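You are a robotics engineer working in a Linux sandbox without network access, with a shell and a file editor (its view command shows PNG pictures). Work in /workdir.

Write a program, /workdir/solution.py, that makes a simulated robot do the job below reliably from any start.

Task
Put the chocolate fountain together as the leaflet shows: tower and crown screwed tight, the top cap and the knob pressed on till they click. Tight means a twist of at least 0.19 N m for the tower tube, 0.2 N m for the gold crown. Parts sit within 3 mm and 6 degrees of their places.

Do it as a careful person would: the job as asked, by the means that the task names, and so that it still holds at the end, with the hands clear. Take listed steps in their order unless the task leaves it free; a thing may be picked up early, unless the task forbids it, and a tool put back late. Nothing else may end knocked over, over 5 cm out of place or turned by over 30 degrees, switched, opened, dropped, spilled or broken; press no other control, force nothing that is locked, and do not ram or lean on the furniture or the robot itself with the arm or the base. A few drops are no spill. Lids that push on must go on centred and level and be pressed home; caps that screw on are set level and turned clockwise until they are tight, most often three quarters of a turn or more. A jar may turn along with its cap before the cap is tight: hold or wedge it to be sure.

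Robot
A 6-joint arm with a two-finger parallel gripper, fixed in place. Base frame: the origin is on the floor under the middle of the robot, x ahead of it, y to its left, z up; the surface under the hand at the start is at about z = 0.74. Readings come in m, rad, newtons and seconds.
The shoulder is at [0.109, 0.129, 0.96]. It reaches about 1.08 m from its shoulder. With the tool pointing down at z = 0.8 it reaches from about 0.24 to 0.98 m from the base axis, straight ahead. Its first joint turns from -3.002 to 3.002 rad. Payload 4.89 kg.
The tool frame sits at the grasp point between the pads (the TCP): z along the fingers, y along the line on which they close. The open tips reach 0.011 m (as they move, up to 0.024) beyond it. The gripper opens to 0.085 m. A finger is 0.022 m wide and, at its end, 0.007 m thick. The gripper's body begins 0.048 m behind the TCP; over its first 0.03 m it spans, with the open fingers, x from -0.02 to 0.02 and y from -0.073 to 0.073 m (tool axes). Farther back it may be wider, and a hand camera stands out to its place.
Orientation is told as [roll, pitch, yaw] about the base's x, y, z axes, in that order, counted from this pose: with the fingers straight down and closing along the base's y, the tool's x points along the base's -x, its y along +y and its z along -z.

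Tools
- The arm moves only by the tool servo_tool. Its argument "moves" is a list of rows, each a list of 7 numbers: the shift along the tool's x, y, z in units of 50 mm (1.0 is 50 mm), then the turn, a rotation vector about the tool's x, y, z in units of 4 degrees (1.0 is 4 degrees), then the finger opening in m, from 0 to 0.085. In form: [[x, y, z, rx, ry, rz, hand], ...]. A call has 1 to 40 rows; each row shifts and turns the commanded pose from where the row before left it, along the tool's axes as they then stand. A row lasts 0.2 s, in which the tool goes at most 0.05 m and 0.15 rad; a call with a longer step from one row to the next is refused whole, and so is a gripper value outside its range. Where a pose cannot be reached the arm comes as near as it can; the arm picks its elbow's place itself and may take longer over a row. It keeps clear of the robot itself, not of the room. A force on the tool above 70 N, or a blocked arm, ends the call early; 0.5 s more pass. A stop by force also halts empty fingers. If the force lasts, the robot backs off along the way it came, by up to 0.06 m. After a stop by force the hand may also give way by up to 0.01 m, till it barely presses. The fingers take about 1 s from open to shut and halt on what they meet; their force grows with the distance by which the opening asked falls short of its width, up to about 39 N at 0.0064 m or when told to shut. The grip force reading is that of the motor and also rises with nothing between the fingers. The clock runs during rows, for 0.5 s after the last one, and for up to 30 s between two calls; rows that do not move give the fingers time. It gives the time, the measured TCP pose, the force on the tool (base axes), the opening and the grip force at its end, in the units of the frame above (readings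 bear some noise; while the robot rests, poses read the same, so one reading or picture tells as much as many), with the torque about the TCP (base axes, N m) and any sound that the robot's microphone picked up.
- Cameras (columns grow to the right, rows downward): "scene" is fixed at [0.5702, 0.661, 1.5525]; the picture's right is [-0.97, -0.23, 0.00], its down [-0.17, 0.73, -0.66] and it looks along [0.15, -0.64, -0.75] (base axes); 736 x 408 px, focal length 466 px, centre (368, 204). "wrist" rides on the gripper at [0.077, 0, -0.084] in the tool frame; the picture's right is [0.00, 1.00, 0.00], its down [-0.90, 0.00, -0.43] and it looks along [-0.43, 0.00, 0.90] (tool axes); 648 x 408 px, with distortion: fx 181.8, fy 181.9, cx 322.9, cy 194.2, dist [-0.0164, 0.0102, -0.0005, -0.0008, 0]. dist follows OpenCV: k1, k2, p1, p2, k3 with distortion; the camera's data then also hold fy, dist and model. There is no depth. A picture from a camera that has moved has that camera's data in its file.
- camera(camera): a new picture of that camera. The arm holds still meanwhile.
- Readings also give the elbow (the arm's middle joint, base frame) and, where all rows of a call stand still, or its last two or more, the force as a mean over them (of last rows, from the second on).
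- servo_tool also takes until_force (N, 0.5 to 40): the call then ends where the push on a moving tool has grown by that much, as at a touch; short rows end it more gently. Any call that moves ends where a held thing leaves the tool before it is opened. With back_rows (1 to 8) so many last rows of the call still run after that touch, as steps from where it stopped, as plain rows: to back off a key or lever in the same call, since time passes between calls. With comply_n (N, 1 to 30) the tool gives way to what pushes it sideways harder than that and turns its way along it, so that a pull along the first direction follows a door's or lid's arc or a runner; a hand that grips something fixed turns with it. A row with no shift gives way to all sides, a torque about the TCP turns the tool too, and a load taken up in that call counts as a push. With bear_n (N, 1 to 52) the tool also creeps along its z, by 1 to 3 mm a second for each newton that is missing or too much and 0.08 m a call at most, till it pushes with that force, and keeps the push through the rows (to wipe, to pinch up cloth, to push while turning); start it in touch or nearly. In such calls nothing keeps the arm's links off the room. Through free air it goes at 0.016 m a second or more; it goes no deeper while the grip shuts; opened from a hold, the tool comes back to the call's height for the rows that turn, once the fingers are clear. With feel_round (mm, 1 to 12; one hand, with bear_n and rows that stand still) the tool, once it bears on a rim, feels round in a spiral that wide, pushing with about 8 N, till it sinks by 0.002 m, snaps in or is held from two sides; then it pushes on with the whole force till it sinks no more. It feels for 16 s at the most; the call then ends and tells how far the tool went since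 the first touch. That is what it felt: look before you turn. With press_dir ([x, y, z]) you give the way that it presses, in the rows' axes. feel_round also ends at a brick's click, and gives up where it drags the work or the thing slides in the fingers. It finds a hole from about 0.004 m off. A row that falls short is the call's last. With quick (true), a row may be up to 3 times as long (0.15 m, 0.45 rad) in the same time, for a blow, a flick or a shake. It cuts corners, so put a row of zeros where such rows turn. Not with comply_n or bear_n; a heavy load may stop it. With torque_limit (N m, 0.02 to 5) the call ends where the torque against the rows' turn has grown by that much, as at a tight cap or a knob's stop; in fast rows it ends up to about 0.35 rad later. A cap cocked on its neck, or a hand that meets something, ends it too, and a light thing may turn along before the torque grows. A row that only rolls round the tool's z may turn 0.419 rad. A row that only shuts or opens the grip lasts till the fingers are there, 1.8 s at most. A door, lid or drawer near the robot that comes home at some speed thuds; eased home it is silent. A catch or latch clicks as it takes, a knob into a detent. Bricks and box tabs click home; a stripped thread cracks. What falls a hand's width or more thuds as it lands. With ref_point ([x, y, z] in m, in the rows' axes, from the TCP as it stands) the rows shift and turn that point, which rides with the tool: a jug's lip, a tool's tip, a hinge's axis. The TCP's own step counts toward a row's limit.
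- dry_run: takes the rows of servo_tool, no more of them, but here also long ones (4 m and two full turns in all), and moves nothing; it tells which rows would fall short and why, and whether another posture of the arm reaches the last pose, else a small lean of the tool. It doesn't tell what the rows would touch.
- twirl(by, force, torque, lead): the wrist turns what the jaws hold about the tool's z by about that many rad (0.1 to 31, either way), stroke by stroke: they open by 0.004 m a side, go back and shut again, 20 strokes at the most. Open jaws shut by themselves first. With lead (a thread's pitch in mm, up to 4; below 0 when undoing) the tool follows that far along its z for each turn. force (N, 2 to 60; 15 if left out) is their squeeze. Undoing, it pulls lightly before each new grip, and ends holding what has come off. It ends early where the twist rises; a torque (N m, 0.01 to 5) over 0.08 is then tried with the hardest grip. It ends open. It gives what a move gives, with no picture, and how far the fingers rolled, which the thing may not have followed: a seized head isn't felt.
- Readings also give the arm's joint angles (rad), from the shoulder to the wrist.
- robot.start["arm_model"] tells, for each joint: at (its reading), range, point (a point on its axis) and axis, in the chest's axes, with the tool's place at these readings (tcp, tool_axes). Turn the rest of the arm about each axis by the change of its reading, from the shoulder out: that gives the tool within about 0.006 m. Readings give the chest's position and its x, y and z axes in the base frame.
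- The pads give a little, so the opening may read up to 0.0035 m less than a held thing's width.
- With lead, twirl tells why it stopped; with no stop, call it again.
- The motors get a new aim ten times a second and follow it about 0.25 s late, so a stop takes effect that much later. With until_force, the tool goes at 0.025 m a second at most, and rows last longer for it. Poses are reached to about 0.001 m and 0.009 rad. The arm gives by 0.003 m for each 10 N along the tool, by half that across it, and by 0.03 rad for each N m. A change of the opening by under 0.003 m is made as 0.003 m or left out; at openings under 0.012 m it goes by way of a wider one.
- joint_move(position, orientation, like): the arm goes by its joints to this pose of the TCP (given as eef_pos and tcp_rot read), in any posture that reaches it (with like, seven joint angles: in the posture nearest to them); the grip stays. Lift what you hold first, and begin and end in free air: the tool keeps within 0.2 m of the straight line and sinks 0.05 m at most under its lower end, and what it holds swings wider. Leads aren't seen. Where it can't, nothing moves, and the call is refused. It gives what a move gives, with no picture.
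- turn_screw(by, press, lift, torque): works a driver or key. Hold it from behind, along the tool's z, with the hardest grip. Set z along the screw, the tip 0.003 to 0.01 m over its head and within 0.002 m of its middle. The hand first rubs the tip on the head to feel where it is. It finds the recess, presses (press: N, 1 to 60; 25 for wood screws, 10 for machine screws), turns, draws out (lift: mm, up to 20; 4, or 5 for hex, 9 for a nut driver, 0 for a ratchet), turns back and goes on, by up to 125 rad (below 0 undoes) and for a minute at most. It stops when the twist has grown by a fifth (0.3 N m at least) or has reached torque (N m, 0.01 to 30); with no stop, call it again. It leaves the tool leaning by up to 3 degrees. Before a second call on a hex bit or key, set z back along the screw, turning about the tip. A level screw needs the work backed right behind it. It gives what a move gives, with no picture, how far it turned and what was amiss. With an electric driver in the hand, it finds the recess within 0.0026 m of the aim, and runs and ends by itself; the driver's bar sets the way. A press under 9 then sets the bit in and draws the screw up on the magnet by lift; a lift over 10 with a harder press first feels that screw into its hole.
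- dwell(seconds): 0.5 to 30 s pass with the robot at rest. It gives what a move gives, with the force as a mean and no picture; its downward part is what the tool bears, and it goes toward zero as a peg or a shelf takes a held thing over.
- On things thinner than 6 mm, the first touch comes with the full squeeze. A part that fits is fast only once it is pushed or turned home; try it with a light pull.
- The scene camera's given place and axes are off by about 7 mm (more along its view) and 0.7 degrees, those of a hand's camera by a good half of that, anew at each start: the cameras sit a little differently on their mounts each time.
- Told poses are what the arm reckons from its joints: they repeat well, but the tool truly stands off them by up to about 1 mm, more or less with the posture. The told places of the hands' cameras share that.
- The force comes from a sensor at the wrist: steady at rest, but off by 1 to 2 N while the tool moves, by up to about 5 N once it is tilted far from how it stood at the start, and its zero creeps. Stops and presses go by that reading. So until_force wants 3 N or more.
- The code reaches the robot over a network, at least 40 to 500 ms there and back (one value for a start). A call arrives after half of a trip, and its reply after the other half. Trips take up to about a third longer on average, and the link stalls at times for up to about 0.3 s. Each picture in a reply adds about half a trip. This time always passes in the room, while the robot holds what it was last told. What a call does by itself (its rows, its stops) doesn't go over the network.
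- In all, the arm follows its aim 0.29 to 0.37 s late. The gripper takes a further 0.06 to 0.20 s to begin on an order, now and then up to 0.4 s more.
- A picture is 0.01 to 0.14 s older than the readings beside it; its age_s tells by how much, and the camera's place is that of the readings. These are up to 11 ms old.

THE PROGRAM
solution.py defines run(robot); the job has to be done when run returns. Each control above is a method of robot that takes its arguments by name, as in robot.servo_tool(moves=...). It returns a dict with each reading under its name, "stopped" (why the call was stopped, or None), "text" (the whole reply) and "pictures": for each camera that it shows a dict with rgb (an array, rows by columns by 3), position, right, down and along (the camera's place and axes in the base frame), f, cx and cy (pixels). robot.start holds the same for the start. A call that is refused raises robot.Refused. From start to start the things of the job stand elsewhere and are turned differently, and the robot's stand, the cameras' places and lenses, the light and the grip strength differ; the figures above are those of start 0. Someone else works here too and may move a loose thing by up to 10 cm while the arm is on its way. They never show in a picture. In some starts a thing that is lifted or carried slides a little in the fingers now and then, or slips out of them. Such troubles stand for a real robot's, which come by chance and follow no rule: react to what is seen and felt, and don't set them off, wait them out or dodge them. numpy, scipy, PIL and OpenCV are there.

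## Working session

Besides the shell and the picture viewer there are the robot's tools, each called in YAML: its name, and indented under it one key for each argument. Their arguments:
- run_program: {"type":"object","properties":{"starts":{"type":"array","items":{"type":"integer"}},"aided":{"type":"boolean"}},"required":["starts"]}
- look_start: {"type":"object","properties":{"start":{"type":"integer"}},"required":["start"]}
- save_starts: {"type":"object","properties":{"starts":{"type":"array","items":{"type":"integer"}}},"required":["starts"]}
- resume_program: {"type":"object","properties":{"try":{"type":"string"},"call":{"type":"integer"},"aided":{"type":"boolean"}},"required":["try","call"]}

Start 0 reads:
time_s: 0.0
eef_pos: [0.6138, -0.0684, 1.0468]
tcp_rot: [0.0, 0.0, 0.0]
contact_force: [0.0, 0.0, 0.0]
torque: [0.0, 0.0, 0.0]
gripper_width: 0.0852
gripper_force: 0.0
joint angles: [-0.367, 0.143, 0.0, 1.665, 1.808, 1.571, -0.365]
elbow: [0.119, -0.015, 1.381]
chest position: [0.0, -0.0001, 0.9599]
chest axes: [[1.0, 0.0, 0.0], [0.0, 1.0, 0.0], [0.0, 0.0, 1.0]]
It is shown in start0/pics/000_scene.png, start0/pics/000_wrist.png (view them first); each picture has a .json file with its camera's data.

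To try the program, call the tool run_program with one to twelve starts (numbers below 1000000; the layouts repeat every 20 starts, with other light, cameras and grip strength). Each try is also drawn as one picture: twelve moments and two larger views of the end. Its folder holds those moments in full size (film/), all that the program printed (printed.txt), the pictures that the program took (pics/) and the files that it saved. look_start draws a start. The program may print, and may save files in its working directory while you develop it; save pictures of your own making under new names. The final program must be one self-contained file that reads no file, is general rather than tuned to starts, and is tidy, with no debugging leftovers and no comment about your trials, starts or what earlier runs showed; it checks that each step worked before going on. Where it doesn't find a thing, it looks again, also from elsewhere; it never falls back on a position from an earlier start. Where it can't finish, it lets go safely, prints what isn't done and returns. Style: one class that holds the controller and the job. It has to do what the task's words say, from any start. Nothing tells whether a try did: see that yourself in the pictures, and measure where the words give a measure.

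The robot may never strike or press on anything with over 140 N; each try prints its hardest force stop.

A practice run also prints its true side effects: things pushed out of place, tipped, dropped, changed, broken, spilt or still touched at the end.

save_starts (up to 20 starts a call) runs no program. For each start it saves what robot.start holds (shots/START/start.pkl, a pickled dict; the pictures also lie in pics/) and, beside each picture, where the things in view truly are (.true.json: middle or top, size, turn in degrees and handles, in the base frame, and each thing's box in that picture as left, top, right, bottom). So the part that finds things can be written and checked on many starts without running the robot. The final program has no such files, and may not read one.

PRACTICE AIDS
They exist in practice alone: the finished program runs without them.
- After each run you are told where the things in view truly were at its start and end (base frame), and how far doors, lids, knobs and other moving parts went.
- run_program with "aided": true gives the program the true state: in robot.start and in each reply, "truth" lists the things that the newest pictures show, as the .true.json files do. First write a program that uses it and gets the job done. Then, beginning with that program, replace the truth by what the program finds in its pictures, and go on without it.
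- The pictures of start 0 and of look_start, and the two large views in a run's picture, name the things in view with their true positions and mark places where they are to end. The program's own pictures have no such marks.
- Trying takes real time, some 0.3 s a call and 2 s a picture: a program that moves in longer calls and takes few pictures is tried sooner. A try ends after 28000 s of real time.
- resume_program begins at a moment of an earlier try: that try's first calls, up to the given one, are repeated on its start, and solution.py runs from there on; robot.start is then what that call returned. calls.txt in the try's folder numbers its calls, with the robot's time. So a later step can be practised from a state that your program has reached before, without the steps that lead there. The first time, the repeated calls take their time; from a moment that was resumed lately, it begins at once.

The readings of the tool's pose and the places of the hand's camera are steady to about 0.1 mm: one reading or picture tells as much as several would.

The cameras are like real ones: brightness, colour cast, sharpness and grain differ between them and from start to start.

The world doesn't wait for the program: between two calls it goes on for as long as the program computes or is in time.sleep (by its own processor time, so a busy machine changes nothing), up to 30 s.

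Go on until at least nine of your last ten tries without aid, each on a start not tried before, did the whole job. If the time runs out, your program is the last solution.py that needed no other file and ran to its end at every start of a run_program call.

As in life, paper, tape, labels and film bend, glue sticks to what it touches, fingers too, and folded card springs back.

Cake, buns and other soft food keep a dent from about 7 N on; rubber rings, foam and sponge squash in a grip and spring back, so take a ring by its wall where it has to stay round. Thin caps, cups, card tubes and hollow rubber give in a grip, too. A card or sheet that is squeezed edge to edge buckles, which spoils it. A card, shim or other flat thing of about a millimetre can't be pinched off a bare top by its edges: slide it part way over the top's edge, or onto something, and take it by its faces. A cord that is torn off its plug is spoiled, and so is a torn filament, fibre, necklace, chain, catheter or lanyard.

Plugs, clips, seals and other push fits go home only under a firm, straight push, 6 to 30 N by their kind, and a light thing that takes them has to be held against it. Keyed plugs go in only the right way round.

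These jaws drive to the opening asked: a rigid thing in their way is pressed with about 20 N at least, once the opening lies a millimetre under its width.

```bash
cd /workdir; ls -laR . | head -50; cat start0/pics/*.json; nproc; free -g; python3 -c "import cv2, scipy, numpy; print(cv2.__version__, scipy.__version__, numpy.__version__)"; pip list 2>/dev/null
```

```text
.:
total 16
drwxr-xr-x  4 agent agent 4096 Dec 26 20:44 .
drwxr-xr-x 22 root  root  4096 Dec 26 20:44 ..
drwxr-xr-x  2 agent agent 4096 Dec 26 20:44 pics
drwxr-xr-x  3 agent agent 4096 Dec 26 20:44 start0

./pics:
total 8
drwxr-xr-x 2 agent agent 4096 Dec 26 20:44 .
drwxr-xr-x 4 agent agent 4096 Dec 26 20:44 ..

./start0:
total 12
drwxr-xr-x 3 agent agent 4096 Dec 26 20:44 .
drwxr-xr-x 4 agent agent 4096 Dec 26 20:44 ..
drwxr-xr-x 2 agent agent 4096 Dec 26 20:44 pics

./start0/pics:
total 828
drwxr-xr-x 2 agent agent   4096 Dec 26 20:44 .
drwxr-xr-x 3 agent agent   4096 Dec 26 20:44 ..
-rw-r--r-- 1 agent agent    198 Jan  1  1970 000_scene.json
-rw-r--r-- 1 agent agent 456369 Jan  1  1970 000_scene.png
-rw-r--r-- 1 agent agent    275 Jan  1  1970 000_wrist.json
-rw-r--r-- 1 agent agent 370440 Jan  1  1970 000_wrist.png
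{"position": [0.5702, 0.661, 1.5525], "right": [-0.9735, -0.2287, 0.0], "down": [-0.1723, 0.7334, -0.6576], "along": [0.1504, -0.6402, -0.7534], "f": 466.3, "cx": 368.0, "cy": 204.0, "age_s": 0.084}{"position": [0.5368, -0.0687, 1.1315], "right": [0.0007, 1.0, 0.0009], "down": [0.9025, -0.001, 0.4307], "along": [0.4307, 0.0005, -0.9025], "f": 181.8, "cx": 322.9, "cy": 194.2, "fy": 181.9, "dist": [-0.0164, 0.0102, -0.0005, -0.0008, 0], "model": "radial", "age_s": 0.089}2
               total        used        free      shared  buff/cache   available
Mem:               3           0           3           0           0           3
Swap:              0           0           0
4.12.0 1.16.1 2.3.5
```

View /workdir/start0/pics/000_scene.png

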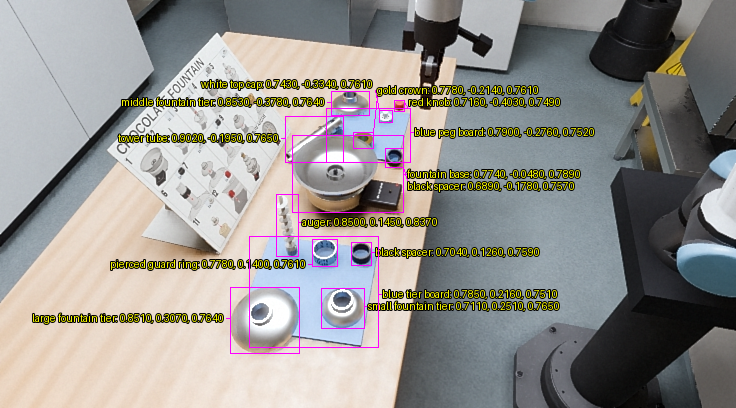

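View /workdir/start0/pics/000_wrist.png

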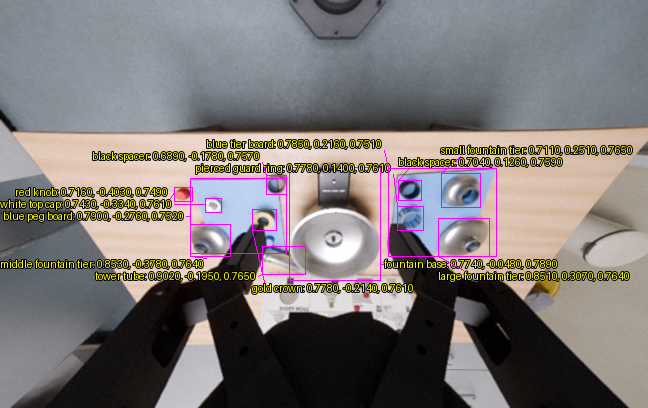

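save_starts:
  starts: [0,1,2,3,4,5,6,7,8,9,10,11,12,13,14,15,16,17,18,19]

```text
shots/0: start.pkl, pics/000_scene.true.json, pics/000_wrist.true.json
shots/1: start.pkl, pics/000_scene.true.json, pics/000_wrist.true.json
shots/2: start.pkl, pics/000_scene.true.json, pics/000_wrist.true.json
shots/3: start.pkl, pics/000_scene.true.json, pics/000_wrist.true.json
shots/4: start.pkl, pics/000_scene.true.json, pics/000_wrist.true.json
shots/5: start.pkl, pics/000_scene.true.json, pics/000_wrist.true.json
shots/6: start.pkl, pics/000_scene.true.json, pics/000_wrist.true.json
shots/7: start.pkl, pics/000_scene.true.json, pics/000_wrist.true.json
shots/8: start.pkl, pics/000_scene.true.json, pics/000_wrist.true.json
shots/9: start.pkl, pics/000_scene.true.json, pics/000_wrist.true.json
shots/10: start.pkl, pics/000_scene.true.json, pics/000_wrist.true.json
shots/11: start.pkl, pics/000_scene.true.json, pics/000_wrist.true.json
shots/12: start.pkl, pics/000_scene.true.json, pics/000_wrist.true.json
shots/13: start.pkl, pics/000_scene.true.json, pics/000_wrist.true.json
shots/14: start.pkl, pics/000_scene.true.json, pics/000_wrist.true.json
shots/15: start.pkl, pics/000_scene.true.json, pics/000_wrist.true.json
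shots/16: start.pkl, pics/000_scene.true.json, pics/000_wrist.true.json
shots/17: start.pkl, pics/000_scene.true.json, pics/000_wrist.true.json
shots/18: start.pkl, pics/000_scene.true.json, pics/000_wrist.true.json
shots/19: start.pkl, pics/000_scene.true.json, pics/000_wrist.true.json
```

look_start:
  start: 1

```text
time_s: 0.0
eef_pos: [-0.0234, -0.587, 1.0603]
tcp_rot: [0.0, 0.0, 0.0]
contact_force: [0.0, 0.0, 0.0]
torque: [0.0, 0.0, 0.0]
gripper_width: 0.0853
gripper_force: 0.0
joint angles: [-1.941, 0.218, 0.0, 1.538, 1.756, 1.571, -1.939]
elbow: [0.033, -0.0889, 1.3749]
chest position: [-0.0001, 0.0002, 0.9601]
chest axes: [[1.0, 0.0002, 0.0], [-0.0002, 1.0, 0.0], [0.0, 0.0, 1.0]]
pictures: runs/002_start1/pics/000_scene.png, runs/002_start1/pics/000_wrist.png
```

```bash
cd /workdir; ls -R shots/0 runs; cat shots/0/pics/000_scene.true.json; echo; cat shots/0/pics/000_wrist.true.json; python3 -c "
import pickle
d=pickle.load(open('shots/0/start.pkl','rb'))
for k,v in d.items():
    if k=='pictures':
        for c,p in v.items():
            print(c,{a:(b if a!='rgb' else b.shape) for a,b in p.items()})
    else: print(k,':',v)
"
```

```text
runs:
002_start1

runs/002_start1:
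pics

runs/002_start1/pics:
000_scene.json
000_scene.png
000_wrist.json
000_wrist.png

shots/0:
pics
start.pkl

shots/0/pics:
000_scene.json
000_scene.png
000_scene.true.json
000_wrist.json
000_wrist.png
000_wrist.true.json
{"time_s": 0.0, "things": [{"name": "fountain base", "centre": [0.774, -0.048, 0.789], "size": [0.185, 0.245, 0.098], "yaw": -90.0, "tilt": 0, "foot_top_z": [0.74, 0.838], "box": [292, 135, 403, 212]}, {"name": "auger", "centre": [0.85, 0.145, 0.837], "size": [0.024, 0.024, 0.178], "yaw": -86.0, "tilt": 0, "foot_top_z": [0.748, 0.926], "box": [276, 194, 298, 256]}, {"name": "pierced guard ring", "centre": [0.778, 0.14, 0.761], "size": [0.049, 0.049, 0.026], "yaw": -86.0, "tilt": 0, "foot_top_z": [0.748, 0.774], "box": [312, 239, 337, 266]}, {"name": "large fountain tier", "centre": [0.851, 0.307, 0.764], "size": [0.128, 0.128, 0.034], "yaw": -27.0, "tilt": 6, "foot_top_z": [0.74, 0.788], "box": [230, 287, 299, 353]}, {"name": "black spacer", "centre": [0.704, 0.126, 0.759], "size": [0.041, 0.041, 0.022], "yaw": -111.0, "tilt": 0, "foot_top_z": [0.748, 0.77], "box": [351, 242, 371, 265]}, {"name": "middle fountain tier", "centre": [0.853, -0.378, 0.764], "size": [0.104, 0.104, 0.034], "yaw": 61.0, "tilt": 7, "foot_top_z": [0.737, 0.79], "box": [331, 91, 369, 115]}, {"name": "black spacer", "centre": [0.689, -0.178, 0.757], "size": [0.041, 0.041, 0.022], "yaw": 92.0, "tilt": 18, "foot_top_z": [0.738, 0.776], "box": [385, 148, 403, 167]}, {"name": "small fountain tier", "centre": [0.711, 0.251, 0.765], "size": [0.081, 0.081, 0.034], "yaw": -86.0, "tilt": 0, "foot_top_z": [0.748, 0.782], "box": [321, 288, 364, 328]}, {"name": "tower tube", "centre": [0.902, -0.195, 0.765], "size": [0.04, 0.04, 0.172], "yaw": 56.0, "tilt": 96, "foot_top_z": [0.736, 0.793],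 "box": [285, 116, 343, 162]}, {"name": "gold crown", "centre": [0.778, -0.214, 0.761], "size": [0.05, 0.05, 0.026], "yaw": -90.0, "tilt": 0, "foot_top_z": [0.748, 0.774], "box": [353, 132, 373, 148]}, {"name": "white top cap", "centre": [0.743, -0.334, 0.761], "size": [0.036, 0.036, 0.026], "yaw": -4.0, "tilt": 0, "foot_top_z": [0.748, 0.774], "box": [379, 110, 392, 122]}, {"name": "red knob", "centre": [0.716, -0.403, 0.749], "size": [0.027, 0.027, 0.019], "yaw": -166.0, "tilt": 0, "foot_top_z": [0.74, 0.759], "box": [394, 100, 404, 111]}, {"name": "blue peg board", "centre": [0.79, -0.276, 0.752], "size": [0.2, 0.22, 0.024], "yaw": -90.0, "tilt": 0, "foot_top_z": [0.74, 0.764], "box": [326, 108, 410, 162]}, {"name": "blue tier board", "centre": [0.785, 0.216, 0.751], "size": [0.22, 0.24, 0.022], "yaw": -86.0, "tilt": 0, "foot_top_z": [0.74, 0.762], "box": [249, 236, 378, 347]}]}
{"time_s": 0.0, "things": [{"name": "fountain base", "centre": [0.774, -0.048, 0.789], "size": [0.185, 0.245, 0.098], "yaw": -90.0, "tilt": 0, "foot_top_z": [0.74, 0.838], "box": [289, 167, 380, 280]}, {"name": "auger", "centre": [0.85, 0.145, 0.837], "size": [0.024, 0.024, 0.178], "yaw": -86.0, "tilt": 0, "foot_top_z": [0.748, 0.926]}, {"name": "pierced guard ring", "centre": [0.778, 0.14, 0.761], "size": [0.049, 0.049, 0.026], "yaw": -86.0, "tilt": 0, "foot_top_z": [0.748, 0.774], "box": [397, 206, 423, 230]}, {"name": "large fountain tier", "centre": [0.851, 0.307, 0.764], "size": [0.128, 0.128, 0.034], "yaw": -27.0, "tilt": 6, "foot_top_z": [0.74, 0.788], "box": [438, 218, 489, 256]}, {"name": "black spacer", "centre": [0.704, 0.126, 0.759], "size": [0.041, 0.041, 0.022], "yaw": -111.0, "tilt": 0, "foot_top_z": [0.748, 0.77], "box": [398, 180, 421, 200]}, {"name": "middle fountain tier", "centre":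 [0.853, -0.378, 0.764], "size": [0.104, 0.104, 0.034], "yaw": 61.0, "tilt": 7, "foot_top_z": [0.737, 0.79], "box": [190, 224, 230, 256]}, {"name": "black spacer", "centre": [0.689, -0.178, 0.757], "size": [0.041, 0.041, 0.022], "yaw": 92.0, "tilt": 18, "foot_top_z": [0.738, 0.776], "box": [266, 175, 286, 194]}, {"name": "small fountain tier", "centre": [0.711, 0.251, 0.765], "size": [0.081, 0.081, 0.034], "yaw": -86.0, "tilt": 0, "foot_top_z": [0.748, 0.782], "box": [441, 173, 480, 207]}, {"name": "tower tube", "centre": [0.902, -0.195, 0.765], "size": [0.04, 0.04, 0.172], "yaw": 56.0, "tilt": 96, "foot_top_z": [0.736, 0.793], "box": [262, 246, 305, 274]}, {"name": "gold crown", "centre": [0.778, -0.214, 0.761], "size": [0.05, 0.05, 0.026], "yaw": -90.0, "tilt": 0, "foot_top_z": [0.748, 0.774], "box": [252, 209, 276, 230]}, {"name": "white top cap", "centre": [0.743, -0.334, 0.761], "size": [0.036, 0.036, 0.026], "yaw": -4.0, "tilt": 0, "foot_top_z": [0.748, 0.774], "box": [205, 198, 221, 212]}, {"name": "red knob", "centre": [0.716, -0.403, 0.749], "size": [0.027, 0.027, 0.019], "yaw": -166.0, "tilt": 0, "foot_top_z": [0.74, 0.759], "box": [174, 187, 192, 201]}, {"name": "blue peg board", "centre": [0.79, -0.276, 0.752], "size": [0.2, 0.22, 0.024], "yaw": -90.0, "tilt": 0, "foot_top_z": [0.74, 0.764], "box": [190, 178, 286, 253]}, {"name": "blue tier board", "centre": [0.785, 0.216, 0.751], "size": [0.22, 0.24, 0.022], "yaw": -86.0, "tilt": 0, "foot_top_z": [0.74, 0.762], "box": [388, 168, 496, 256]}]}stopped : None
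text : time_s: 0.0
eef_pos: [0.6138, -0.0684, 1.0468]
tcp_rot: [0.0, 0.0, 0.0]
contact_force: [0.0, 0.0, 0.0]
torque: [0.0, 0.0, 0.0]
gripper_width: 0.0852
gripper_force: 0.0
joint angles: [-0.367, 0.143, 0.0, 1.665, 1.808, 1.571, -0.365]
elbow: [0.119, -0.015, 1.381]
chest position: [0.0, -0.0001, 0.9599]
chest axes: [[1.0, 0.0, 0.0], [0.0, 1.0, 0.0], [0.0, 0.0, 1.0]]
time_s : 0.0
eef_pos : [0.6138, -0.0684, 1.0468]
tcp_rot : [0.0, 0.0, 0.0]
contact_force : [0.0, 0.0, 0.0]
torque : [0.0, 0.0, 0.0]
gripper_width : 0.0852
gripper_force : 0.0
joint angles : [-0.367, 0.143, 0.0, 1.665, 1.808, 1.571, -0.365]
elbow : [0.119, -0.015, 1.381]
chest position : [0.0, -0.0001, 0.9599]
chest axes : [[1.0, 0.0, 0.0], [0.0, 1.0, 0.0], [0.0, 0.0, 1.0]]
scene {'position': array([0.5702, 0.661 , 1.5525]), 'right': array([-0.9735, -0.2287,  0.    ]), 'down': array([-0.1723,  0.7334, -0.6576]), 'along': array([ 0.1504, -0.6402, -0.7534]), 'f': 466.3, 'cx': 368.0, 'cy': 204.0, 'age_s': 0.084, 'rgb': (408, 736, 3)}
wrist {'position': array([ 0.5368, -0.0687,  1.1315]), 'right': array([7.e-04, 1.e+00, 9.e-04]), 'down': array([ 0.9025, -0.001 ,  0.4307]), 'along': array([ 4.307e-01,  5.000e-04, -9.025e-01]), 'f': 181.8, 'cx': 322.9, 'cy': 194.2, 'fy': 181.9, 'dist': array([-0.0164,  0.0102, -0.0005, -0.0008,  0.    ]), 'model': 'radial', 'age_s': 0.089, 'rgb': (408, 648, 3)}
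arm_model : {'at': [-0.36565, 0.14277, 0.0, 1.66435, 1.80746, 1.5701, -0.36495], 'range': [[-2.96706, 2.96706], [-1.65806, 1.95477], [0.0, 0.0], [0.03491, 2.86234], [-1.15192, 4.76475], [-2.96706, 2.96706], [-3.05433, 3.05433]], 'point': [[0.06, 0.0, 0.0], [0.1094, 0.1289, 0.0], [0.1094, 0.1289, 0.0], [0.119, -0.0151, 0.4207], [0.4749, -0.1514, 0.3289], [0.5203, -0.0328, 0.3289], [0.6138, -0.0685, 0.2289]], 'axis': [[0.0, 0.0, 1.0], [0.3576, 0.9339, 0.0], [0.0, 0.0, 0.0], [0.3576, 0.9339, 0.0], [-0.3576, -0.9339, 0.0], [-0.9339, 0.3576, -0.0003], [0.0005, 0.0005, -1.0]], 'slides': [False, False, False, False, False, False, False], 'tcp': [0.6138, -0.0684, 0.0869], 'tool_axes': [[-1.0, 0.0008, -0.0005], [0.0008, 1.0, 0.0005], [0.0005, 0.0005, -1.0]]}
```

View /workdir/runs/002_start1/pics/000_scene.png

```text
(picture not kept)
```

View /workdir/runs/002_start1/pics/000_wrist.png

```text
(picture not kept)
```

```bash
cd /workdir; cat > /tmp/tab.py <<'E'
import json,pickle,numpy as np
for s in range(20):
    d=pickle.load(open(f'shots/{s}/start.pkl','rb'))
    T={}
    for c in ('scene','wrist'):
        for t in json.load(open(f'shots/{s}/pics/000_{c}.true.json'))['things']:
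            T[(t['name'],tuple(t['centre']))]=t
    b=[t for t in T.values() if t['name']=='fountain base'][0]
    a=np.radians(b['yaw']+90); R=np.array([[np.cos(a),np.sin(a)],[-np.sin(a),np.cos(a)]])
    print('== start',s,'eef',d['eef_pos'],d['tcp_rot'],'base',b['centre'],b['yaw'],b['size'],'cam',d['scene']['position'] if 'scene' in d else d['pictures']['scene']['position'])
    for t in sorted(T.values(),key=lambda t:t['name']):
        if t is b: continue
        r=R@(np.array(t['centre'][:2])-b['centre'][:2])
        print('  %-22s rel %6.3f %6.3f  r=%.2f z %.3f-%.3f tilt %3d yaw %4d %s'%(t['name'],*r,np.hypot(*t['centre'][:2]),*t['foot_top_z'],t['tilt'],(t['yaw']-b['yaw']+180)%360-180,t['size'] if s<3 else ''))
E
python3 /tmp/tab.py
```

```text
== start 0 eef [0.6138, -0.0684, 1.0468] [0.0, 0.0, 0.0] base [0.774, -0.048, 0.789] -90.0 [0.185, 0.245, 0.098] cam [0.5702 0.661  1.5525]
  auger                  rel  0.076  0.193  r=0.86 z 0.748-0.926 tilt   0 yaw    4 [0.024, 0.024, 0.178]
  black spacer           rel -0.070  0.174  r=0.72 z 0.748-0.770 tilt   0 yaw  -21 [0.041, 0.041, 0.022]
  black spacer           rel -0.085 -0.130  r=0.71 z 0.738-0.776 tilt  18 yaw -178 [0.041, 0.041, 0.022]
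  blue peg board         rel  0.016 -0.228  r=0.84 z 0.740-0.764 tilt   0 yaw    0 [0.2, 0.22, 0.024]
  blue tier board        rel  0.011  0.264  r=0.81 z 0.740-0.762 tilt   0 yaw    4 [0.22, 0.24, 0.022]
  gold crown             rel  0.004 -0.166  r=0.81 z 0.748-0.774 tilt   0 yaw    0 [0.05, 0.05, 0.026]
  large fountain tier    rel  0.077  0.355  r=0.90 z 0.740-0.788 tilt   6 yaw   63 [0.128, 0.128, 0.034]
  middle fountain tier   rel  0.079 -0.330  r=0.93 z 0.737-0.790 tilt   7 yaw  151 [0.104, 0.104, 0.034]
  pierced guard ring     rel  0.004  0.188  r=0.79 z 0.748-0.774 tilt   0 yaw    4 [0.049, 0.049, 0.026]
  red knob               rel -0.058 -0.355  r=0.82 z 0.740-0.759 tilt   0 yaw  -76 [0.027, 0.027, 0.019]
  small fountain tier    rel -0.063  0.299  r=0.75 z 0.748-0.782 tilt   0 yaw    4 [0.081, 0.081, 0.034]
  tower tube             rel  0.128 -0.147  r=0.92 z 0.736-0.793 tilt  96 yaw  146 [0.04, 0.04, 0.172]
  white top cap          rel -0.031 -0.286  r=0.81 z 0.748-0.774 tilt   0 yaw   86 [0.036, 0.036, 0.026]
== start 1 eef [-0.0234, -0.587, 1.0603] [0.0, 0.0, 0.0] base [0.37, -0.643, 0.789] -131.0 [0.185, 0.245, 0.098] cam [0.3667 0.4676 1.5816]
  auger                  rel  0.100  0.159  r=0.81 z 0.748-0.926 tilt   0 yaw   -8 [0.024, 0.024, 0.178]
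  black spacer           rel  0.022  0.292  r=0.72 z 0.748-0.770 tilt   0 yaw   61 [0.041, 0.041, 0.022]
  black spacer           rel -0.090 -0.138  r=0.72 z 0.737-0.778 tilt  20 yaw -180 [0.041, 0.041, 0.022]
  gold crown             rel  0.000 -0.171  r=0.81 z 0.748-0.774 tilt   0 yaw   -4 [0.05, 0.05, 0.026]
  large fountain tier    rel  0.176  0.340  r=0.88 z 0.738-0.785 tilt   4 yaw   76 [0.128, 0.128, 0.034]
  middle fountain tier   rel  0.053 -0.277  r=0.92 z 0.748-0.782 tilt   0 yaw   -4 [0.104, 0.104, 0.034]
  pierced guard ring     rel  0.040  0.162  r=0.75 z 0.748-0.774 tilt   0 yaw   63 [0.049, 0.049, 0.026]
  red knob               rel -0.067 -0.350  r=0.87 z 0.740-0.759 tilt   0 yaw  -93 [0.027, 0.027, 0.019]
  small fountain tier    rel -0.066  0.352  r=0.64 z 0.740-0.784 tilt   7 yaw  -36 [0.081, 0.081, 0.034]
  tower tube             rel  0.071 -0.177  r=0.88 z 0.748-0.920 tilt   0 yaw   -4 [0.04, 0.04, 0.172]
  white top cap          rel -0.038 -0.266  r=0.84 z 0.748-0.774 tilt   0 yaw  -80 [0.036, 0.036, 0.026]
== start 2 eef [0.5594, -0.0335, 1.0963] [0.0, 0.0, -0.002] base [0.75, -0.256, 0.789] -87.0 [0.185, 0.245, 0.098] cam [ 0.4441 -0.7205  1.6022]
  auger                  rel  0.120  0.195  r=0.86 z 0.748-0.926 tilt   0 yaw   10 [0.024, 0.024, 0.178]
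  black spacer           rel -0.054  0.196  r=0.69 z 0.748-0.770 tilt   0 yaw  -73 [0.041, 0.041, 0.022]
  black spacer           rel -0.076 -0.146  r=0.79 z 0.740-0.776 tilt  22 yaw  -96 [0.041, 0.041, 0.022]
  blue tier board        rel  0.049  0.258  r=0.79 z 0.740-0.762 tilt   0 yaw   10 [0.22, 0.24, 0.022]
  gold crown             rel  0.027 -0.150  r=0.88 z 0.748-0.774 tilt   0 yaw   -4 [0.05, 0.05, 0.026]
  large fountain tier    rel  0.108  0.353  r=0.85 z 0.737-0.791 tilt   6 yaw  116 [0.128, 0.128, 0.034]
  middle fountain tier   rel  0.080 -0.256  r=0.98 z 0.748-0.782 tilt   0 yaw   -4 [0.104, 0.104, 0.034]
  pierced guard ring     rel  0.050  0.182  r=0.79 z 0.748-0.774 tilt   0 yaw   10 [0.049, 0.049, 0.026]
  red knob               rel -0.024 -0.341  r=0.95 z 0.740-0.759 tilt   0 yaw  -92 [0.027, 0.027, 0.019]
  small fountain tier    rel -0.048  0.323  r=0.69 z 0.748-0.782 tilt   0 yaw -122 [0.081, 0.081, 0.034]
  tower tube             rel  0.142 -0.130  r=0.98 z 0.738-0.792 tilt  95 yaw  176 [0.04, 0.04, 0.172]
  white top cap          rel -0.025 -0.213  r=0.87 z 0.748-0.774 tilt   0 yaw   -4 [0.036, 0.036, 0.026]
== start 3 eef [0.4758, 0.013, 1.0091] [0.0, 0.0, 0.0] base [0.722, -0.205, 0.789] -95.0 [0.185, 0.245, 0.098] cam [ 0.4209 -0.6383  1.6285]
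  auger                  rel  0.055  0.179  r=0.79 z 0.748-0.926 tilt   0 yaw   12 
  black spacer           rel  0.123  0.166  r=0.86 z 0.738-0.774 tilt  16 yaw  109 
  black spacer           rel  0.150 -0.147  r=0.93 z 0.739-0.774 tilt  18 yaw  -95 
  blue tier board        rel -0.019  0.240  r=0.72 z 0.740-0.762 tilt   0 yaw   12 
  gold crown             rel  0.020 -0.158  r=0.81 z 0.748-0.774 tilt   0 yaw    5 
  large fountain tier    rel  0.039  0.308  r=0.79 z 0.748-0.782 tilt   0 yaw -156 
  middle fountain tier   rel  0.088 -0.254  r=0.92 z 0.748-0.782 tilt   0 yaw    5 
  pierced guard ring     rel -0.015  0.164  r=0.72 z 0.748-0.774 tilt   0 yaw   12 
  red knob               rel  0.058 -0.345  r=0.93 z 0.740-0.759 tilt   0 yaw   39 
  small fountain tier    rel -0.114  0.263  r=0.63 z 0.748-0.782 tilt   0 yaw -113 
  tower tube             rel  0.092 -0.152  r=0.88 z 0.748-0.920 tilt   0 yaw    5 
  white top cap          rel -0.044 -0.239  r=0.79 z 0.748-0.774 tilt   0 yaw   17 
== start 4 eef [0.0417, -0.5587, 1.0887] [0.0, 0.0, 0.0] base [0.331, -0.678, 0.789] -133.0 [0.185, 0.245, 0.098] cam [-0.7112 -1.0175  1.6577]
  auger                  rel  0.101  0.182  r=0.81 z 0.748-0.926 tilt   0 yaw    1 
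  black spacer           rel -0.066  0.186  r=0.64 z 0.748-0.770 tilt   0 yaw  120 
  black spacer           rel -0.093 -0.159  r=0.75 z 0.737-0.779 tilt  23 yaw   24 
  gold crown             rel -0.106 -0.310  r=0.83 z 0.739-0.777 tilt  15 yaw   -3 
  large fountain tier    rel  0.115  0.349  r=0.82 z 0.738-0.789 tilt   6 yaw   29 
  middle fountain tier   rel  0.073 -0.349  r=0.99 z 0.738-0.789 tilt   7 yaw   56 
  pierced guard ring     rel  0.009  0.167  r=0.72 z 0.748-0.774 tilt   0 yaw   85 
  red knob               rel -0.074 -0.247  r=0.82 z 0.748-0.767 tilt   0 yaw    9 
  small fountain tier    rel -0.078  0.317  r=0.63 z 0.748-0.782 tilt   0 yaw  -63 
  tower tube             rel  0.149 -0.179  r=0.96 z 0.732-0.794 tilt  86 yaw   64 
  white top cap          rel  0.032 -0.231  r=0.89 z 0.748-0.774 tilt   0 yaw -104 
== start 5 eef [0.0392, -0.5232, 1.0741] [0.0, 0.0, 0.0] base [0.474, -0.615, 0.789] -135.0 [0.185, 0.245, 0.098] cam [0.5602 0.2489 1.4172]
  auger                  rel  0.095  0.169  r=0.87 z 0.748-0.926 tilt   0 yaw   -2 
  black spacer           rel -0.098  0.149  r=0.67 z 0.738-0.773 tilt  13 yaw   51 
  black spacer           rel -0.091 -0.135  r=0.72 z 0.740-0.773 tilt  17 yaw  154 
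  gold crown             rel  0.008 -0.164  r=0.82 z 0.748-0.774 tilt   0 yaw    0 
  large fountain tier    rel  0.092  0.351  r=0.90 z 0.748-0.782 tilt   0 yaw   85 
  middle fountain tier   rel  0.105 -0.297  r=0.96 z 0.737-0.790 tilt   7 yaw  -96 
  pierced guard ring     rel  0.023  0.172  r=0.80 z 0.748-0.774 tilt   0 yaw   -2 
  red knob               rel -0.025 -0.281  r=0.84 z 0.748-0.767 tilt   0 yaw  -33 
  small fountain tier    rel -0.071  0.305  r=0.73 z 0.748-0.782 tilt   0 yaw -121 
  tower tube             rel  0.081 -0.164  r=0.89 z 0.748-0.920 tilt   0 yaw    0 
  white top cap          rel -0.083 -0.339  r=0.82 z 0.736-0.778 tilt  24 yaw  -73 
== start 6 eef [0.4523, 0.2624, 1.0178] [0.0, -0.002, -0.002] base [0.77, -0.1, 0.789] -90.0 [0.185, 0.245, 0.098] cam [ 0.2789 -0.7473  1.9089]
  auger                  rel  0.080  0.161  r=0.85 z 0.748-0.926 tilt   0 yaw    0 
  black spacer           rel  0.152  0.136  r=0.92 z 0.740-0.772 tilt  14 yaw   -5 
  black spacer           rel  0.130 -0.146  r=0.93 z 0.738-0.773 tilt  14 yaw  -27 
  gold crown             rel  0.015 -0.148  r=0.82 z 0.748-0.774 tilt   0 yaw  176 
  large fountain tier    rel  0.095  0.293  r=0.89 z 0.748-0.782 tilt   0 yaw  135 
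  middle fountain tier   rel  0.037 -0.324  r=0.91 z 0.748-0.782 tilt   0 yaw   -2 
  pierced guard ring     rel  0.008  0.161  r=0.78 z 0.748-0.774 tilt   0 yaw    0 
  red knob               rel -0.083 -0.312  r=0.80 z 0.748-0.767 tilt   0 yaw   26 
  small fountain tier    rel -0.067  0.280  r=0.73 z 0.748-0.782 tilt   0 yaw  127 
  tower tube             rel -0.083 -0.169  r=0.74 z 0.744-0.790 tilt  92 yaw  -23 
  white top cap          rel -0.052 -0.238  r=0.79 z 0.748-0.774 tilt   0 yaw   -1 
== start 7 eef [0.054, -0.4365, 1.1091] [0.0, 0.0, 0.0] base [0.403, -0.615, 0.789] -135.0 [0.185, 0.245, 0.098] cam [-0.1634 -0.7118  1.6113]
  auger                  rel  0.083  0.183  r=0.80 z 0.748-0.926 tilt   0 yaw    5 
  black spacer           rel -0.101  0.138  r=0.62 z 0.738-0.774 tilt  14 yaw   -5 
  black spacer           rel -0.095 -0.133  r=0.69 z 0.738-0.774 tilt  15 yaw  -85 
  gold crown             rel  0.008 -0.164  r=0.79 z 0.748-0.774 tilt   0 yaw    0 
  large fountain tier    rel  0.068  0.325  r=0.81 z 0.748-0.782 tilt   0 yaw  173 
  middle fountain tier   rel  0.068 -0.266  r=0.89 z 0.748-0.782 tilt   0 yaw    0 
  pierced guard ring     rel  0.011  0.177  r=0.73 z 0.748-0.774 tilt   0 yaw    5 
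  red knob               rel -0.064 -0.307  r=0.80 z 0.748-0.767 tilt   0 yaw -155 
  small fountain tier    rel -0.113  0.252  r=0.62 z 0.738-0.790 tilt  10 yaw  123 
  tower tube             rel  0.103 -0.103  r=0.86 z 0.735-0.784 tilt  92 yaw  175 
  white top cap          rel -0.024 -0.228  r=0.79 z 0.748-0.774 tilt   0 yaw  123 
== start 8 eef [0.4896, -0.1479, 1.0078] [0.0, 0.0, 0.0] base [0.489, -0.509, 0.789] -135.0 [0.185, 0.245, 0.098] cam [-0.091  -0.813   1.5614]
  auger                  rel  0.093  0.192  r=0.82 z 0.748-0.926 tilt   0 yaw   -5 
  black spacer           rel -0.049  0.199  r=0.68 z 0.748-0.770 tilt   0 yaw -136 
  black spacer           rel -0.041 -0.151  r=0.68 z 0.748-0.770 tilt   0 yaw    0 
  blue tier board        rel  0.041  0.273  r=0.79 z 0.740-0.762 tilt   0 yaw   -5 
  gold crown             rel  0.027 -0.151  r=0.75 z 0.748-0.774 tilt   0 yaw    0 
  large fountain tier    rel  0.100  0.336  r=0.87 z 0.748-0.782 tilt   0 yaw  178 
  middle fountain tier   rel  0.075 -0.341  r=0.86 z 0.740-0.785 tilt   6 yaw   89 
  pierced guard ring     rel  0.022  0.199  r=0.75 z 0.748-0.774 tilt   0 yaw   -5 
  red knob               rel  0.075 -0.238  r=0.82 z 0.748-0.767 tilt   0 yaw   81 
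  small fountain tier    rel -0.071  0.342  r=0.71 z 0.748-0.782 tilt   0 yaw  113 
  tower tube             rel  0.190 -0.135  r=0.91 z 0.729-0.789 tilt  92 yaw   82 
  white top cap          rel -0.034 -0.236  r=0.72 z 0.748-0.774 tilt   0 yaw  -49 
== start 9 eef [0.1968, -0.4847, 1.0653] [0.0, 0.0, 0.0] base [0.448, -0.511, 0.789] -134.0 [0.185, 0.245, 0.098] cam [0.8468 0.157  1.4431]
  auger                  rel  0.075  0.154  r=0.76 z 0.748-0.926 tilt   0 yaw   -1 
  black spacer           rel -0.110  0.242  r=0.60 z 0.738-0.777 tilt  21 yaw  -25 
  black spacer           rel -0.114 -0.316  r=0.67 z 0.739-0.773 tilt  15 yaw  -13 
  blue peg board         rel  0.008 -0.231  r=0.74 z 0.740-0.764 tilt   0 yaw   -1 
  gold crown             rel -0.003 -0.170  r=0.71 z 0.748-0.774 tilt   0 yaw   -1 
  large fountain tier    rel  0.079  0.367  r=0.82 z 0.739-0.786 tilt   5 yaw   81 
  middle fountain tier   rel  0.055 -0.273  r=0.80 z 0.748-0.782 tilt   0 yaw   -1 
  pierced guard ring     rel -0.022  0.227  r=0.68 z 0.748-0.774 tilt   0 yaw  -66 
  red knob               rel -0.056 -0.338  r=0.74 z 0.737-0.772 tilt  29 yaw -137 
  small fountain tier    rel -0.070  0.358  r=0.68 z 0.738-0.787 tilt   8 yaw  133 
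  tower tube             rel  0.105 -0.167  r=0.81 z 0.745-0.789 tilt  92 yaw   11 
  white top cap          rel -0.051 -0.261  r=0.70 z 0.748-0.774 tilt   0 yaw -166 
== start 10 eef [0.5104, -0.0905, 1.0277] [0.0, 0.0, 0.002] base [0.62, 0.343, 0.789] -43.0 [0.185, 0.245, 0.098] cam [-0.0869  0.6522  1.5576]
  auger                  rel  0.133  0.152  r=0.81 z 0.748-0.926 tilt   0 yaw    0 
  black spacer           rel -0.017  0.153  r=0.66 z 0.748-0.770 tilt   0 yaw -171 
  black spacer           rel -0.026 -0.167  r=0.75 z 0.748-0.770 tilt   0 yaw   -2 
  gold crown             rel  0.041 -0.169  r=0.81 z 0.748-0.774 tilt   0 yaw   -2 
  large fountain tier    rel  0.137  0.365  r=0.82 z 0.738-0.787 tilt   5 yaw  -57 
  middle fountain tier   rel  0.093 -0.292  r=0.92 z 0.748-0.782 tilt   0 yaw -134 
  pierced guard ring     rel  0.062  0.152  r=0.74 z 0.748-0.774 tilt   0 yaw    0 
  red knob               rel -0.049 -0.342  r=0.84 z 0.739-0.768 tilt  19 yaw   17 
  small fountain tier    rel -0.014  0.257  r=0.66 z 0.748-0.782 tilt   0 yaw   94 
  tower tube             rel  0.114 -0.172  r=0.88 z 0.748-0.920 tilt   0 yaw   -2 
  white top cap          rel -0.046 -0.242  r=0.78 z 0.748-0.774 tilt   0 yaw   24 
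== start 11 eef [0.4069, -0.2164, 1.0641] [0.0, 0.0, 0.002] base [0.876, -0.253, 0.789] 92.0 [0.185, 0.245, 0.098] cam [ 1.209  -0.8845  1.5591]
  auger                  rel  0.131  0.170  r=0.86 z 0.748-0.926 tilt   0 yaw   -3 
  black spacer           rel  0.189  0.139  r=0.80 z 0.738-0.775 tilt  17 yaw   80 
  black spacer           rel -0.054 -0.300  r=0.92 z 0.748-0.770 tilt   0 yaw  -14 
  fountain leaflet       rel  0.345 -0.012  r=0.59 z 0.740-1.005 tilt   0 yaw    2 
  gold crown             rel  0.064 -0.160  r=0.81 z 0.748-0.774 tilt   0 yaw   -8 
  large fountain tier    rel  0.190  0.346  r=0.92 z 0.739-0.785 tilt   4 yaw  145 
  middle fountain tier   rel  0.127 -0.263  r=0.74 z 0.748-0.782 tilt   0 yaw   -1 
  pierced guard ring     rel  0.008  0.175  r=0.97 z 0.748-0.774 tilt   0 yaw  -21 
  red knob               rel  0.034 -0.357  r=0.84 z 0.740-0.759 tilt   0 yaw -127 
  small fountain tier    rel -0.052  0.281  r=1.08 z 0.740-0.787 tilt   9 yaw  -89 
  tower tube             rel  0.232 -0.148  r=0.65 z 0.732-0.788 tilt  92 yaw  -90 
  white top cap          rel  0.037 -0.240  r=0.83 z 0.748-0.774 tilt   0 yaw  -30 
== start 12 eef [0.481, -0.0691, 1.0374] [0.0, 0.0, 0.0] base [0.743, -0.085, 0.789] -92.0 [0.185, 0.245, 0.098] cam [0.2824 0.6354 1.4179]
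  auger                  rel  0.100  0.182  r=0.85 z 0.748-0.926 tilt   0 yaw    7 
  black spacer           rel -0.044  0.205  r=0.72 z 0.748-0.770 tilt   0 yaw  179 
  black spacer           rel -0.061 -0.345  r=0.80 z 0.740-0.771 tilt  12 yaw  135 
  gold crown             rel  0.178 -0.151  r=0.95 z 0.738-0.778 tilt  14 yaw   80 
  large fountain tier    rel  0.097  0.389  r=0.91 z 0.738-0.786 tilt   5 yaw -161 
  middle fountain tier   rel  0.105 -0.276  r=0.91 z 0.748-0.782 tilt   0 yaw    1 
  pierced guard ring     rel  0.029  0.174  r=0.78 z 0.748-0.774 tilt   0 yaw    7 
  red knob               rel  0.134 -0.363  r=0.98 z 0.740-0.759 tilt   0 yaw   91 
  small fountain tier    rel -0.046  0.305  r=0.74 z 0.748-0.782 tilt   0 yaw   45 
  tower tube             rel  0.115 -0.174  r=0.89 z 0.748-0.920 tilt   0 yaw    1 
  white top cap          rel -0.004 -0.242  r=0.80 z 0.748-0.774 tilt   0 yaw    1 
== start 13 eef [-0.1903, -0.7524, 1.0745] [0.0, 0.002, 0.0] base [0.422, -0.693, 0.789] -137.0 [0.185, 0.245, 0.098] cam [0.6187 0.4241 1.7287]
  auger                  rel  0.057  0.155  r=0.85 z 0.748-0.926 tilt   0 yaw    2 
  black spacer           rel -0.113  0.145  r=0.68 z 0.748-0.770 tilt   0 yaw  -71 
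  black spacer           rel -0.097 -0.147  r=0.76 z 0.738-0.777 tilt  20 yaw   26 
  gold crown             rel -0.005 -0.172  r=0.86 z 0.748-0.774 tilt   0 yaw    2 
  large fountain tier    rel  0.056  0.349  r=0.87 z 0.738-0.788 tilt   5 yaw  -31 
  middle fountain tier   rel  0.087 -0.310  r=1.00 z 0.740-0.788 tilt   8 yaw  -51 
  pierced guard ring     rel -0.038  0.195  r=0.76 z 0.748-0.774 tilt   0 yaw -116 
  red knob               rel -0.091 -0.322  r=0.86 z 0.748-0.767 tilt   0 yaw -170 
  small fountain tier    rel -0.145  0.310  r=0.67 z 0.739-0.785 tilt   7 yaw  -88 
  tower tube             rel  0.067 -0.170  r=0.92 z 0.748-0.920 tilt   0 yaw    2 
  white top cap          rel -0.056 -0.255  r=0.85 z 0.748-0.774 tilt   0 yaw -175 
== start 14 eef [0.4085, -0.2517, 1.0712] [0.0, 0.0, 0.0] base [0.491, -0.639, 0.789] -132.0 [0.185, 0.245, 0.098] cam [-0.3393 -0.6219  1.4895]
  auger                  rel  0.072  0.197  r=0.87 z 0.748-0.926 tilt   0 yaw   -2 
  black spacer           rel -0.122  0.222  r=0.68 z 0.739-0.773 tilt  14 yaw   17 
  black spacer           rel -0.133 -0.152  r=0.72 z 0.739-0.774 tilt  15 yaw   15 
  gold crown             rel -0.022 -0.156  r=0.83 z 0.748-0.774 tilt   0 yaw   -5 
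  large fountain tier    rel  0.076  0.317  r=0.89 z 0.748-0.782 tilt   0 yaw   76 
  middle fountain tier   rel  0.040 -0.348  r=0.97 z 0.738-0.787 tilt   6 yaw  124 
  pierced guard ring     rel  0.000  0.181  r=0.79 z 0.748-0.774 tilt   0 yaw  167 
  red knob               rel -0.062 -0.281  r=0.85 z 0.748-0.767 tilt   0 yaw   82 
  small fountain tier    rel -0.073  0.362  r=0.75 z 0.748-0.782 tilt   0 yaw  -56 
  tower tube             rel -0.138 -0.222  r=0.75 z 0.736-0.793 tilt  96 yaw  -76 
  white top cap          rel -0.013 -0.224  r=0.86 z 0.748-0.774 tilt   0 yaw  -40 
== start 15 eef [0.1006, -0.5081, 1.0925] [0.0, 0.0, 0.0] base [0.46, -0.656, 0.789] -134.0 [0.185, 0.245, 0.098] cam [0.5303 0.1549 1.9245]
  auger                  rel  0.079  0.165  r=0.87 z 0.748-0.926 tilt   0 yaw    4 
  black spacer           rel -0.109  0.185  r=0.68 z 0.739-0.776 tilt  20 yaw -168 
  black spacer           rel -0.082 -0.143  r=0.76 z 0.748-0.770 tilt   0 yaw  141 
  gold crown             rel -0.014 -0.175  r=0.84 z 0.748-0.774 tilt   0 yaw   -1 
  large fountain tier    rel  0.059  0.279  r=0.85 z 0.748-0.782 tilt   0 yaw    4 
  middle fountain tier   rel  0.061 -0.357  r=0.99 z 0.738-0.787 tilt   6 yaw -108 
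  pierced guard ring     rel  0.006  0.160  r=0.79 z 0.748-0.774 tilt   0 yaw    4 
  red knob               rel  0.065 -0.237  r=0.94 z 0.748-0.767 tilt   0 yaw   53 
  small fountain tier    rel -0.120  0.297  r=0.68 z 0.737-0.790 tilt   9 yaw -126 
  tower tube             rel  0.112 -0.172  r=0.95 z 0.736-0.794 tilt  96 yaw   18 
  white top cap          rel -0.102 -0.350  r=0.85 z 0.739-0.769 tilt   4 yaw   11 
== start 16 eef [0.4004, -0.3316, 1.073] [0.0, 0.0, 0.0] base [0.742, -0.24, 0.789] -90.0 [0.185, 0.245, 0.098] cam [ 0.3688 -0.7632  1.6277]
  auger                  rel  0.108  0.151  r=0.85 z 0.748-0.926 tilt   0 yaw    0 
  black spacer           rel  0.179  0.135  r=0.93 z 0.738-0.774 tilt  16 yaw -120 
  black spacer           rel -0.075 -0.206  r=0.80 z 0.738-0.774 tilt  15 yaw  149 
  gold crown             rel  0.036 -0.174  r=0.88 z 0.748-0.774 tilt   0 yaw    0 
  large fountain tier    rel  0.096  0.266  r=0.84 z 0.748-0.782 tilt   0 yaw    0 
  middle fountain tier   rel  0.103 -0.339  r=1.02 z 0.738-0.791 tilt   9 yaw -162 
  pierced guard ring     rel -0.027  0.170  r=0.72 z 0.748-0.774 tilt   0 yaw  110 
  red knob               rel  0.007 -0.290  r=0.92 z 0.748-0.767 tilt   0 yaw -112 
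  small fountain tier    rel -0.077  0.269  r=0.67 z 0.738-0.791 tilt  11 yaw  156 
  tower tube             rel -0.043 -0.146  r=0.80 z 0.745-0.784 tilt  90 yaw -161 
  white top cap          rel -0.015 -0.262  r=0.88 z 0.748-0.774 tilt   0 yaw    8 
== start 17 eef [0.2426, -0.5368, 1.1119] [0.0, 0.0, 0.0] base [0.433, -0.57, 0.789] -136.0 [0.185, 0.245, 0.098] cam [ 0.6693 -0.0088  1.5973]
  auger                  rel  0.074  0.160  r=0.79 z 0.748-0.926 tilt   0 yaw   -4 
  black spacer           rel -0.064  0.186  r=0.65 z 0.748-0.770 tilt   0 yaw   -4 
  black spacer           rel -0.068 -0.249  r=0.72 z 0.748-0.770 tilt   0 yaw  155 
  blue peg board         rel  0.035 -0.229  r=0.81 z 0.740-0.764 tilt   0 yaw    1 
  gold crown             rel  0.021 -0.167  r=0.77 z 0.748-0.774 tilt   0 yaw    1 
  large fountain tier    rel  0.071  0.276  r=0.80 z 0.748-0.782 tilt   0 yaw   -4 
  middle fountain tier   rel  0.026 -0.338  r=0.85 z 0.740-0.788 tilt   8 yaw  -90 
  pierced guard ring     rel  0.003  0.166  r=0.72 z 0.748-0.774 tilt   0 yaw   -4 
  red knob               rel  0.113 -0.350  r=0.93 z 0.740-0.759 tilt   0 yaw  -95 
  small fountain tier    rel -0.105  0.353  r=0.66 z 0.738-0.785 tilt   7 yaw -174 
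  tower tube             rel  0.128 -0.139  r=0.87 z 0.745-0.784 tilt  90 yaw   54 
  white top cap          rel  0.111 -0.217  r=0.87 z 0.748-0.774 tilt   0 yaw   89 
== start 18 eef [0.105, -0.5219, 1.0742] [-0.002, 0.0, 0.0] base [0.401, -0.535, 0.789] -134.0 [0.185, 0.245, 0.098] cam [0.4754 0.1004 1.5658]
  auger                  rel  0.099  0.177  r=0.76 z 0.748-0.926 tilt   0 yaw   -3 
  black spacer           rel -0.068  0.229  r=0.60 z 0.748-0.770 tilt   0 yaw   13 
  black spacer           rel -0.055 -0.168  r=0.66 z 0.748-0.770 tilt   0 yaw   -1 
  blue peg board         rel  0.024 -0.231  r=0.76 z 0.740-0.764 tilt   0 yaw   -1 
  gold crown             rel  0.013 -0.169  r=0.73 z 0.748-0.774 tilt   0 yaw   -1 
  large fountain tier    rel  0.092  0.293  r=0.78 z 0.748-0.782 tilt   0 yaw   -3 
  middle fountain tier   rel  0.095 -0.320  r=0.87 z 0.738-0.790 tilt   7 yaw -180 
  pierced guard ring     rel  0.027  0.181  r=0.69 z 0.748-0.774 tilt   0 yaw   -3 
  red knob               rel -0.080 -0.311  r=0.71 z 0.748-0.767 tilt   0 yaw  -72 
  small fountain tier    rel -0.033  0.320  r=0.66 z 0.748-0.782 tilt   0 yaw  -89 
  tower tube             rel  0.167 -0.137  r=0.86 z 0.734-0.786 tilt  92 yaw  119 
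  white top cap          rel -0.016 -0.321  r=0.77 z 0.748-0.774 tilt   0 yaw  -90 
== start 19 eef [0.6259, -0.1388, 1.0627] [0.0, 0.0, 0.0] base [0.52, -0.646, 0.789] -133.0 [0.185, 0.245, 0.098] cam [-0.1071 -0.5865  1.6312]
  auger                  rel  0.088  0.158  r=0.91 z 0.748-0.926 tilt   0 yaw   -1 
  black spacer           rel -0.105  0.164  r=0.72 z 0.739-0.773 tilt  15 yaw  -73 
  black spacer           rel -0.082 -0.146  r=0.78 z 0.748-0.770 tilt   0 yaw -168 
  gold crown             rel -0.002 -0.175  r=0.87 z 0.748-0.774 tilt   0 yaw   -2 
  large fountain tier    rel  0.090  0.321  r=0.93 z 0.748-0.782 tilt   0 yaw -105 
  middle fountain tier   rel  0.058 -0.306  r=0.98 z 0.748-0.782 tilt   0 yaw  155 
  pierced guard ring     rel  0.015  0.159  r=0.84 z 0.748-0.774 tilt   0 yaw   -1 
  red knob               rel -0.084 -0.303  r=0.85 z 0.748-0.767 tilt   0 yaw   85 
  small fountain tier    rel -0.101  0.316  r=0.75 z 0.738-0.787 tilt   8 yaw -147 
  tower tube             rel  0.116 -0.148  r=0.97 z 0.745-0.784 tilt  90 yaw  101 
  white top cap          rel -0.052 -0.258  r=0.86 z 0.748-0.774 tilt   0 yaw   88 
```

```bash
cd /workdir; mkdir -p /tmp/v; cat > /tmp/m.py <<'E'
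import cv2,numpy as np
for k in range(0,20,6):
    ims=[cv2.imread(f'shots/{s}/pics/000_scene.png') for s in range(k,min(k+6,20))]
    while len(ims)<6: ims.append(ims[0]*0)
    ims=[cv2.resize(i,(736,408)) for i in ims]
    cv2.imwrite(f'/tmp/v/sc{k}.png',np.vstack([np.hstack(ims[i:i+2]) for i in (0,2,4)]))
E
python3 /tmp/m.py
```

```text
(no output)
```

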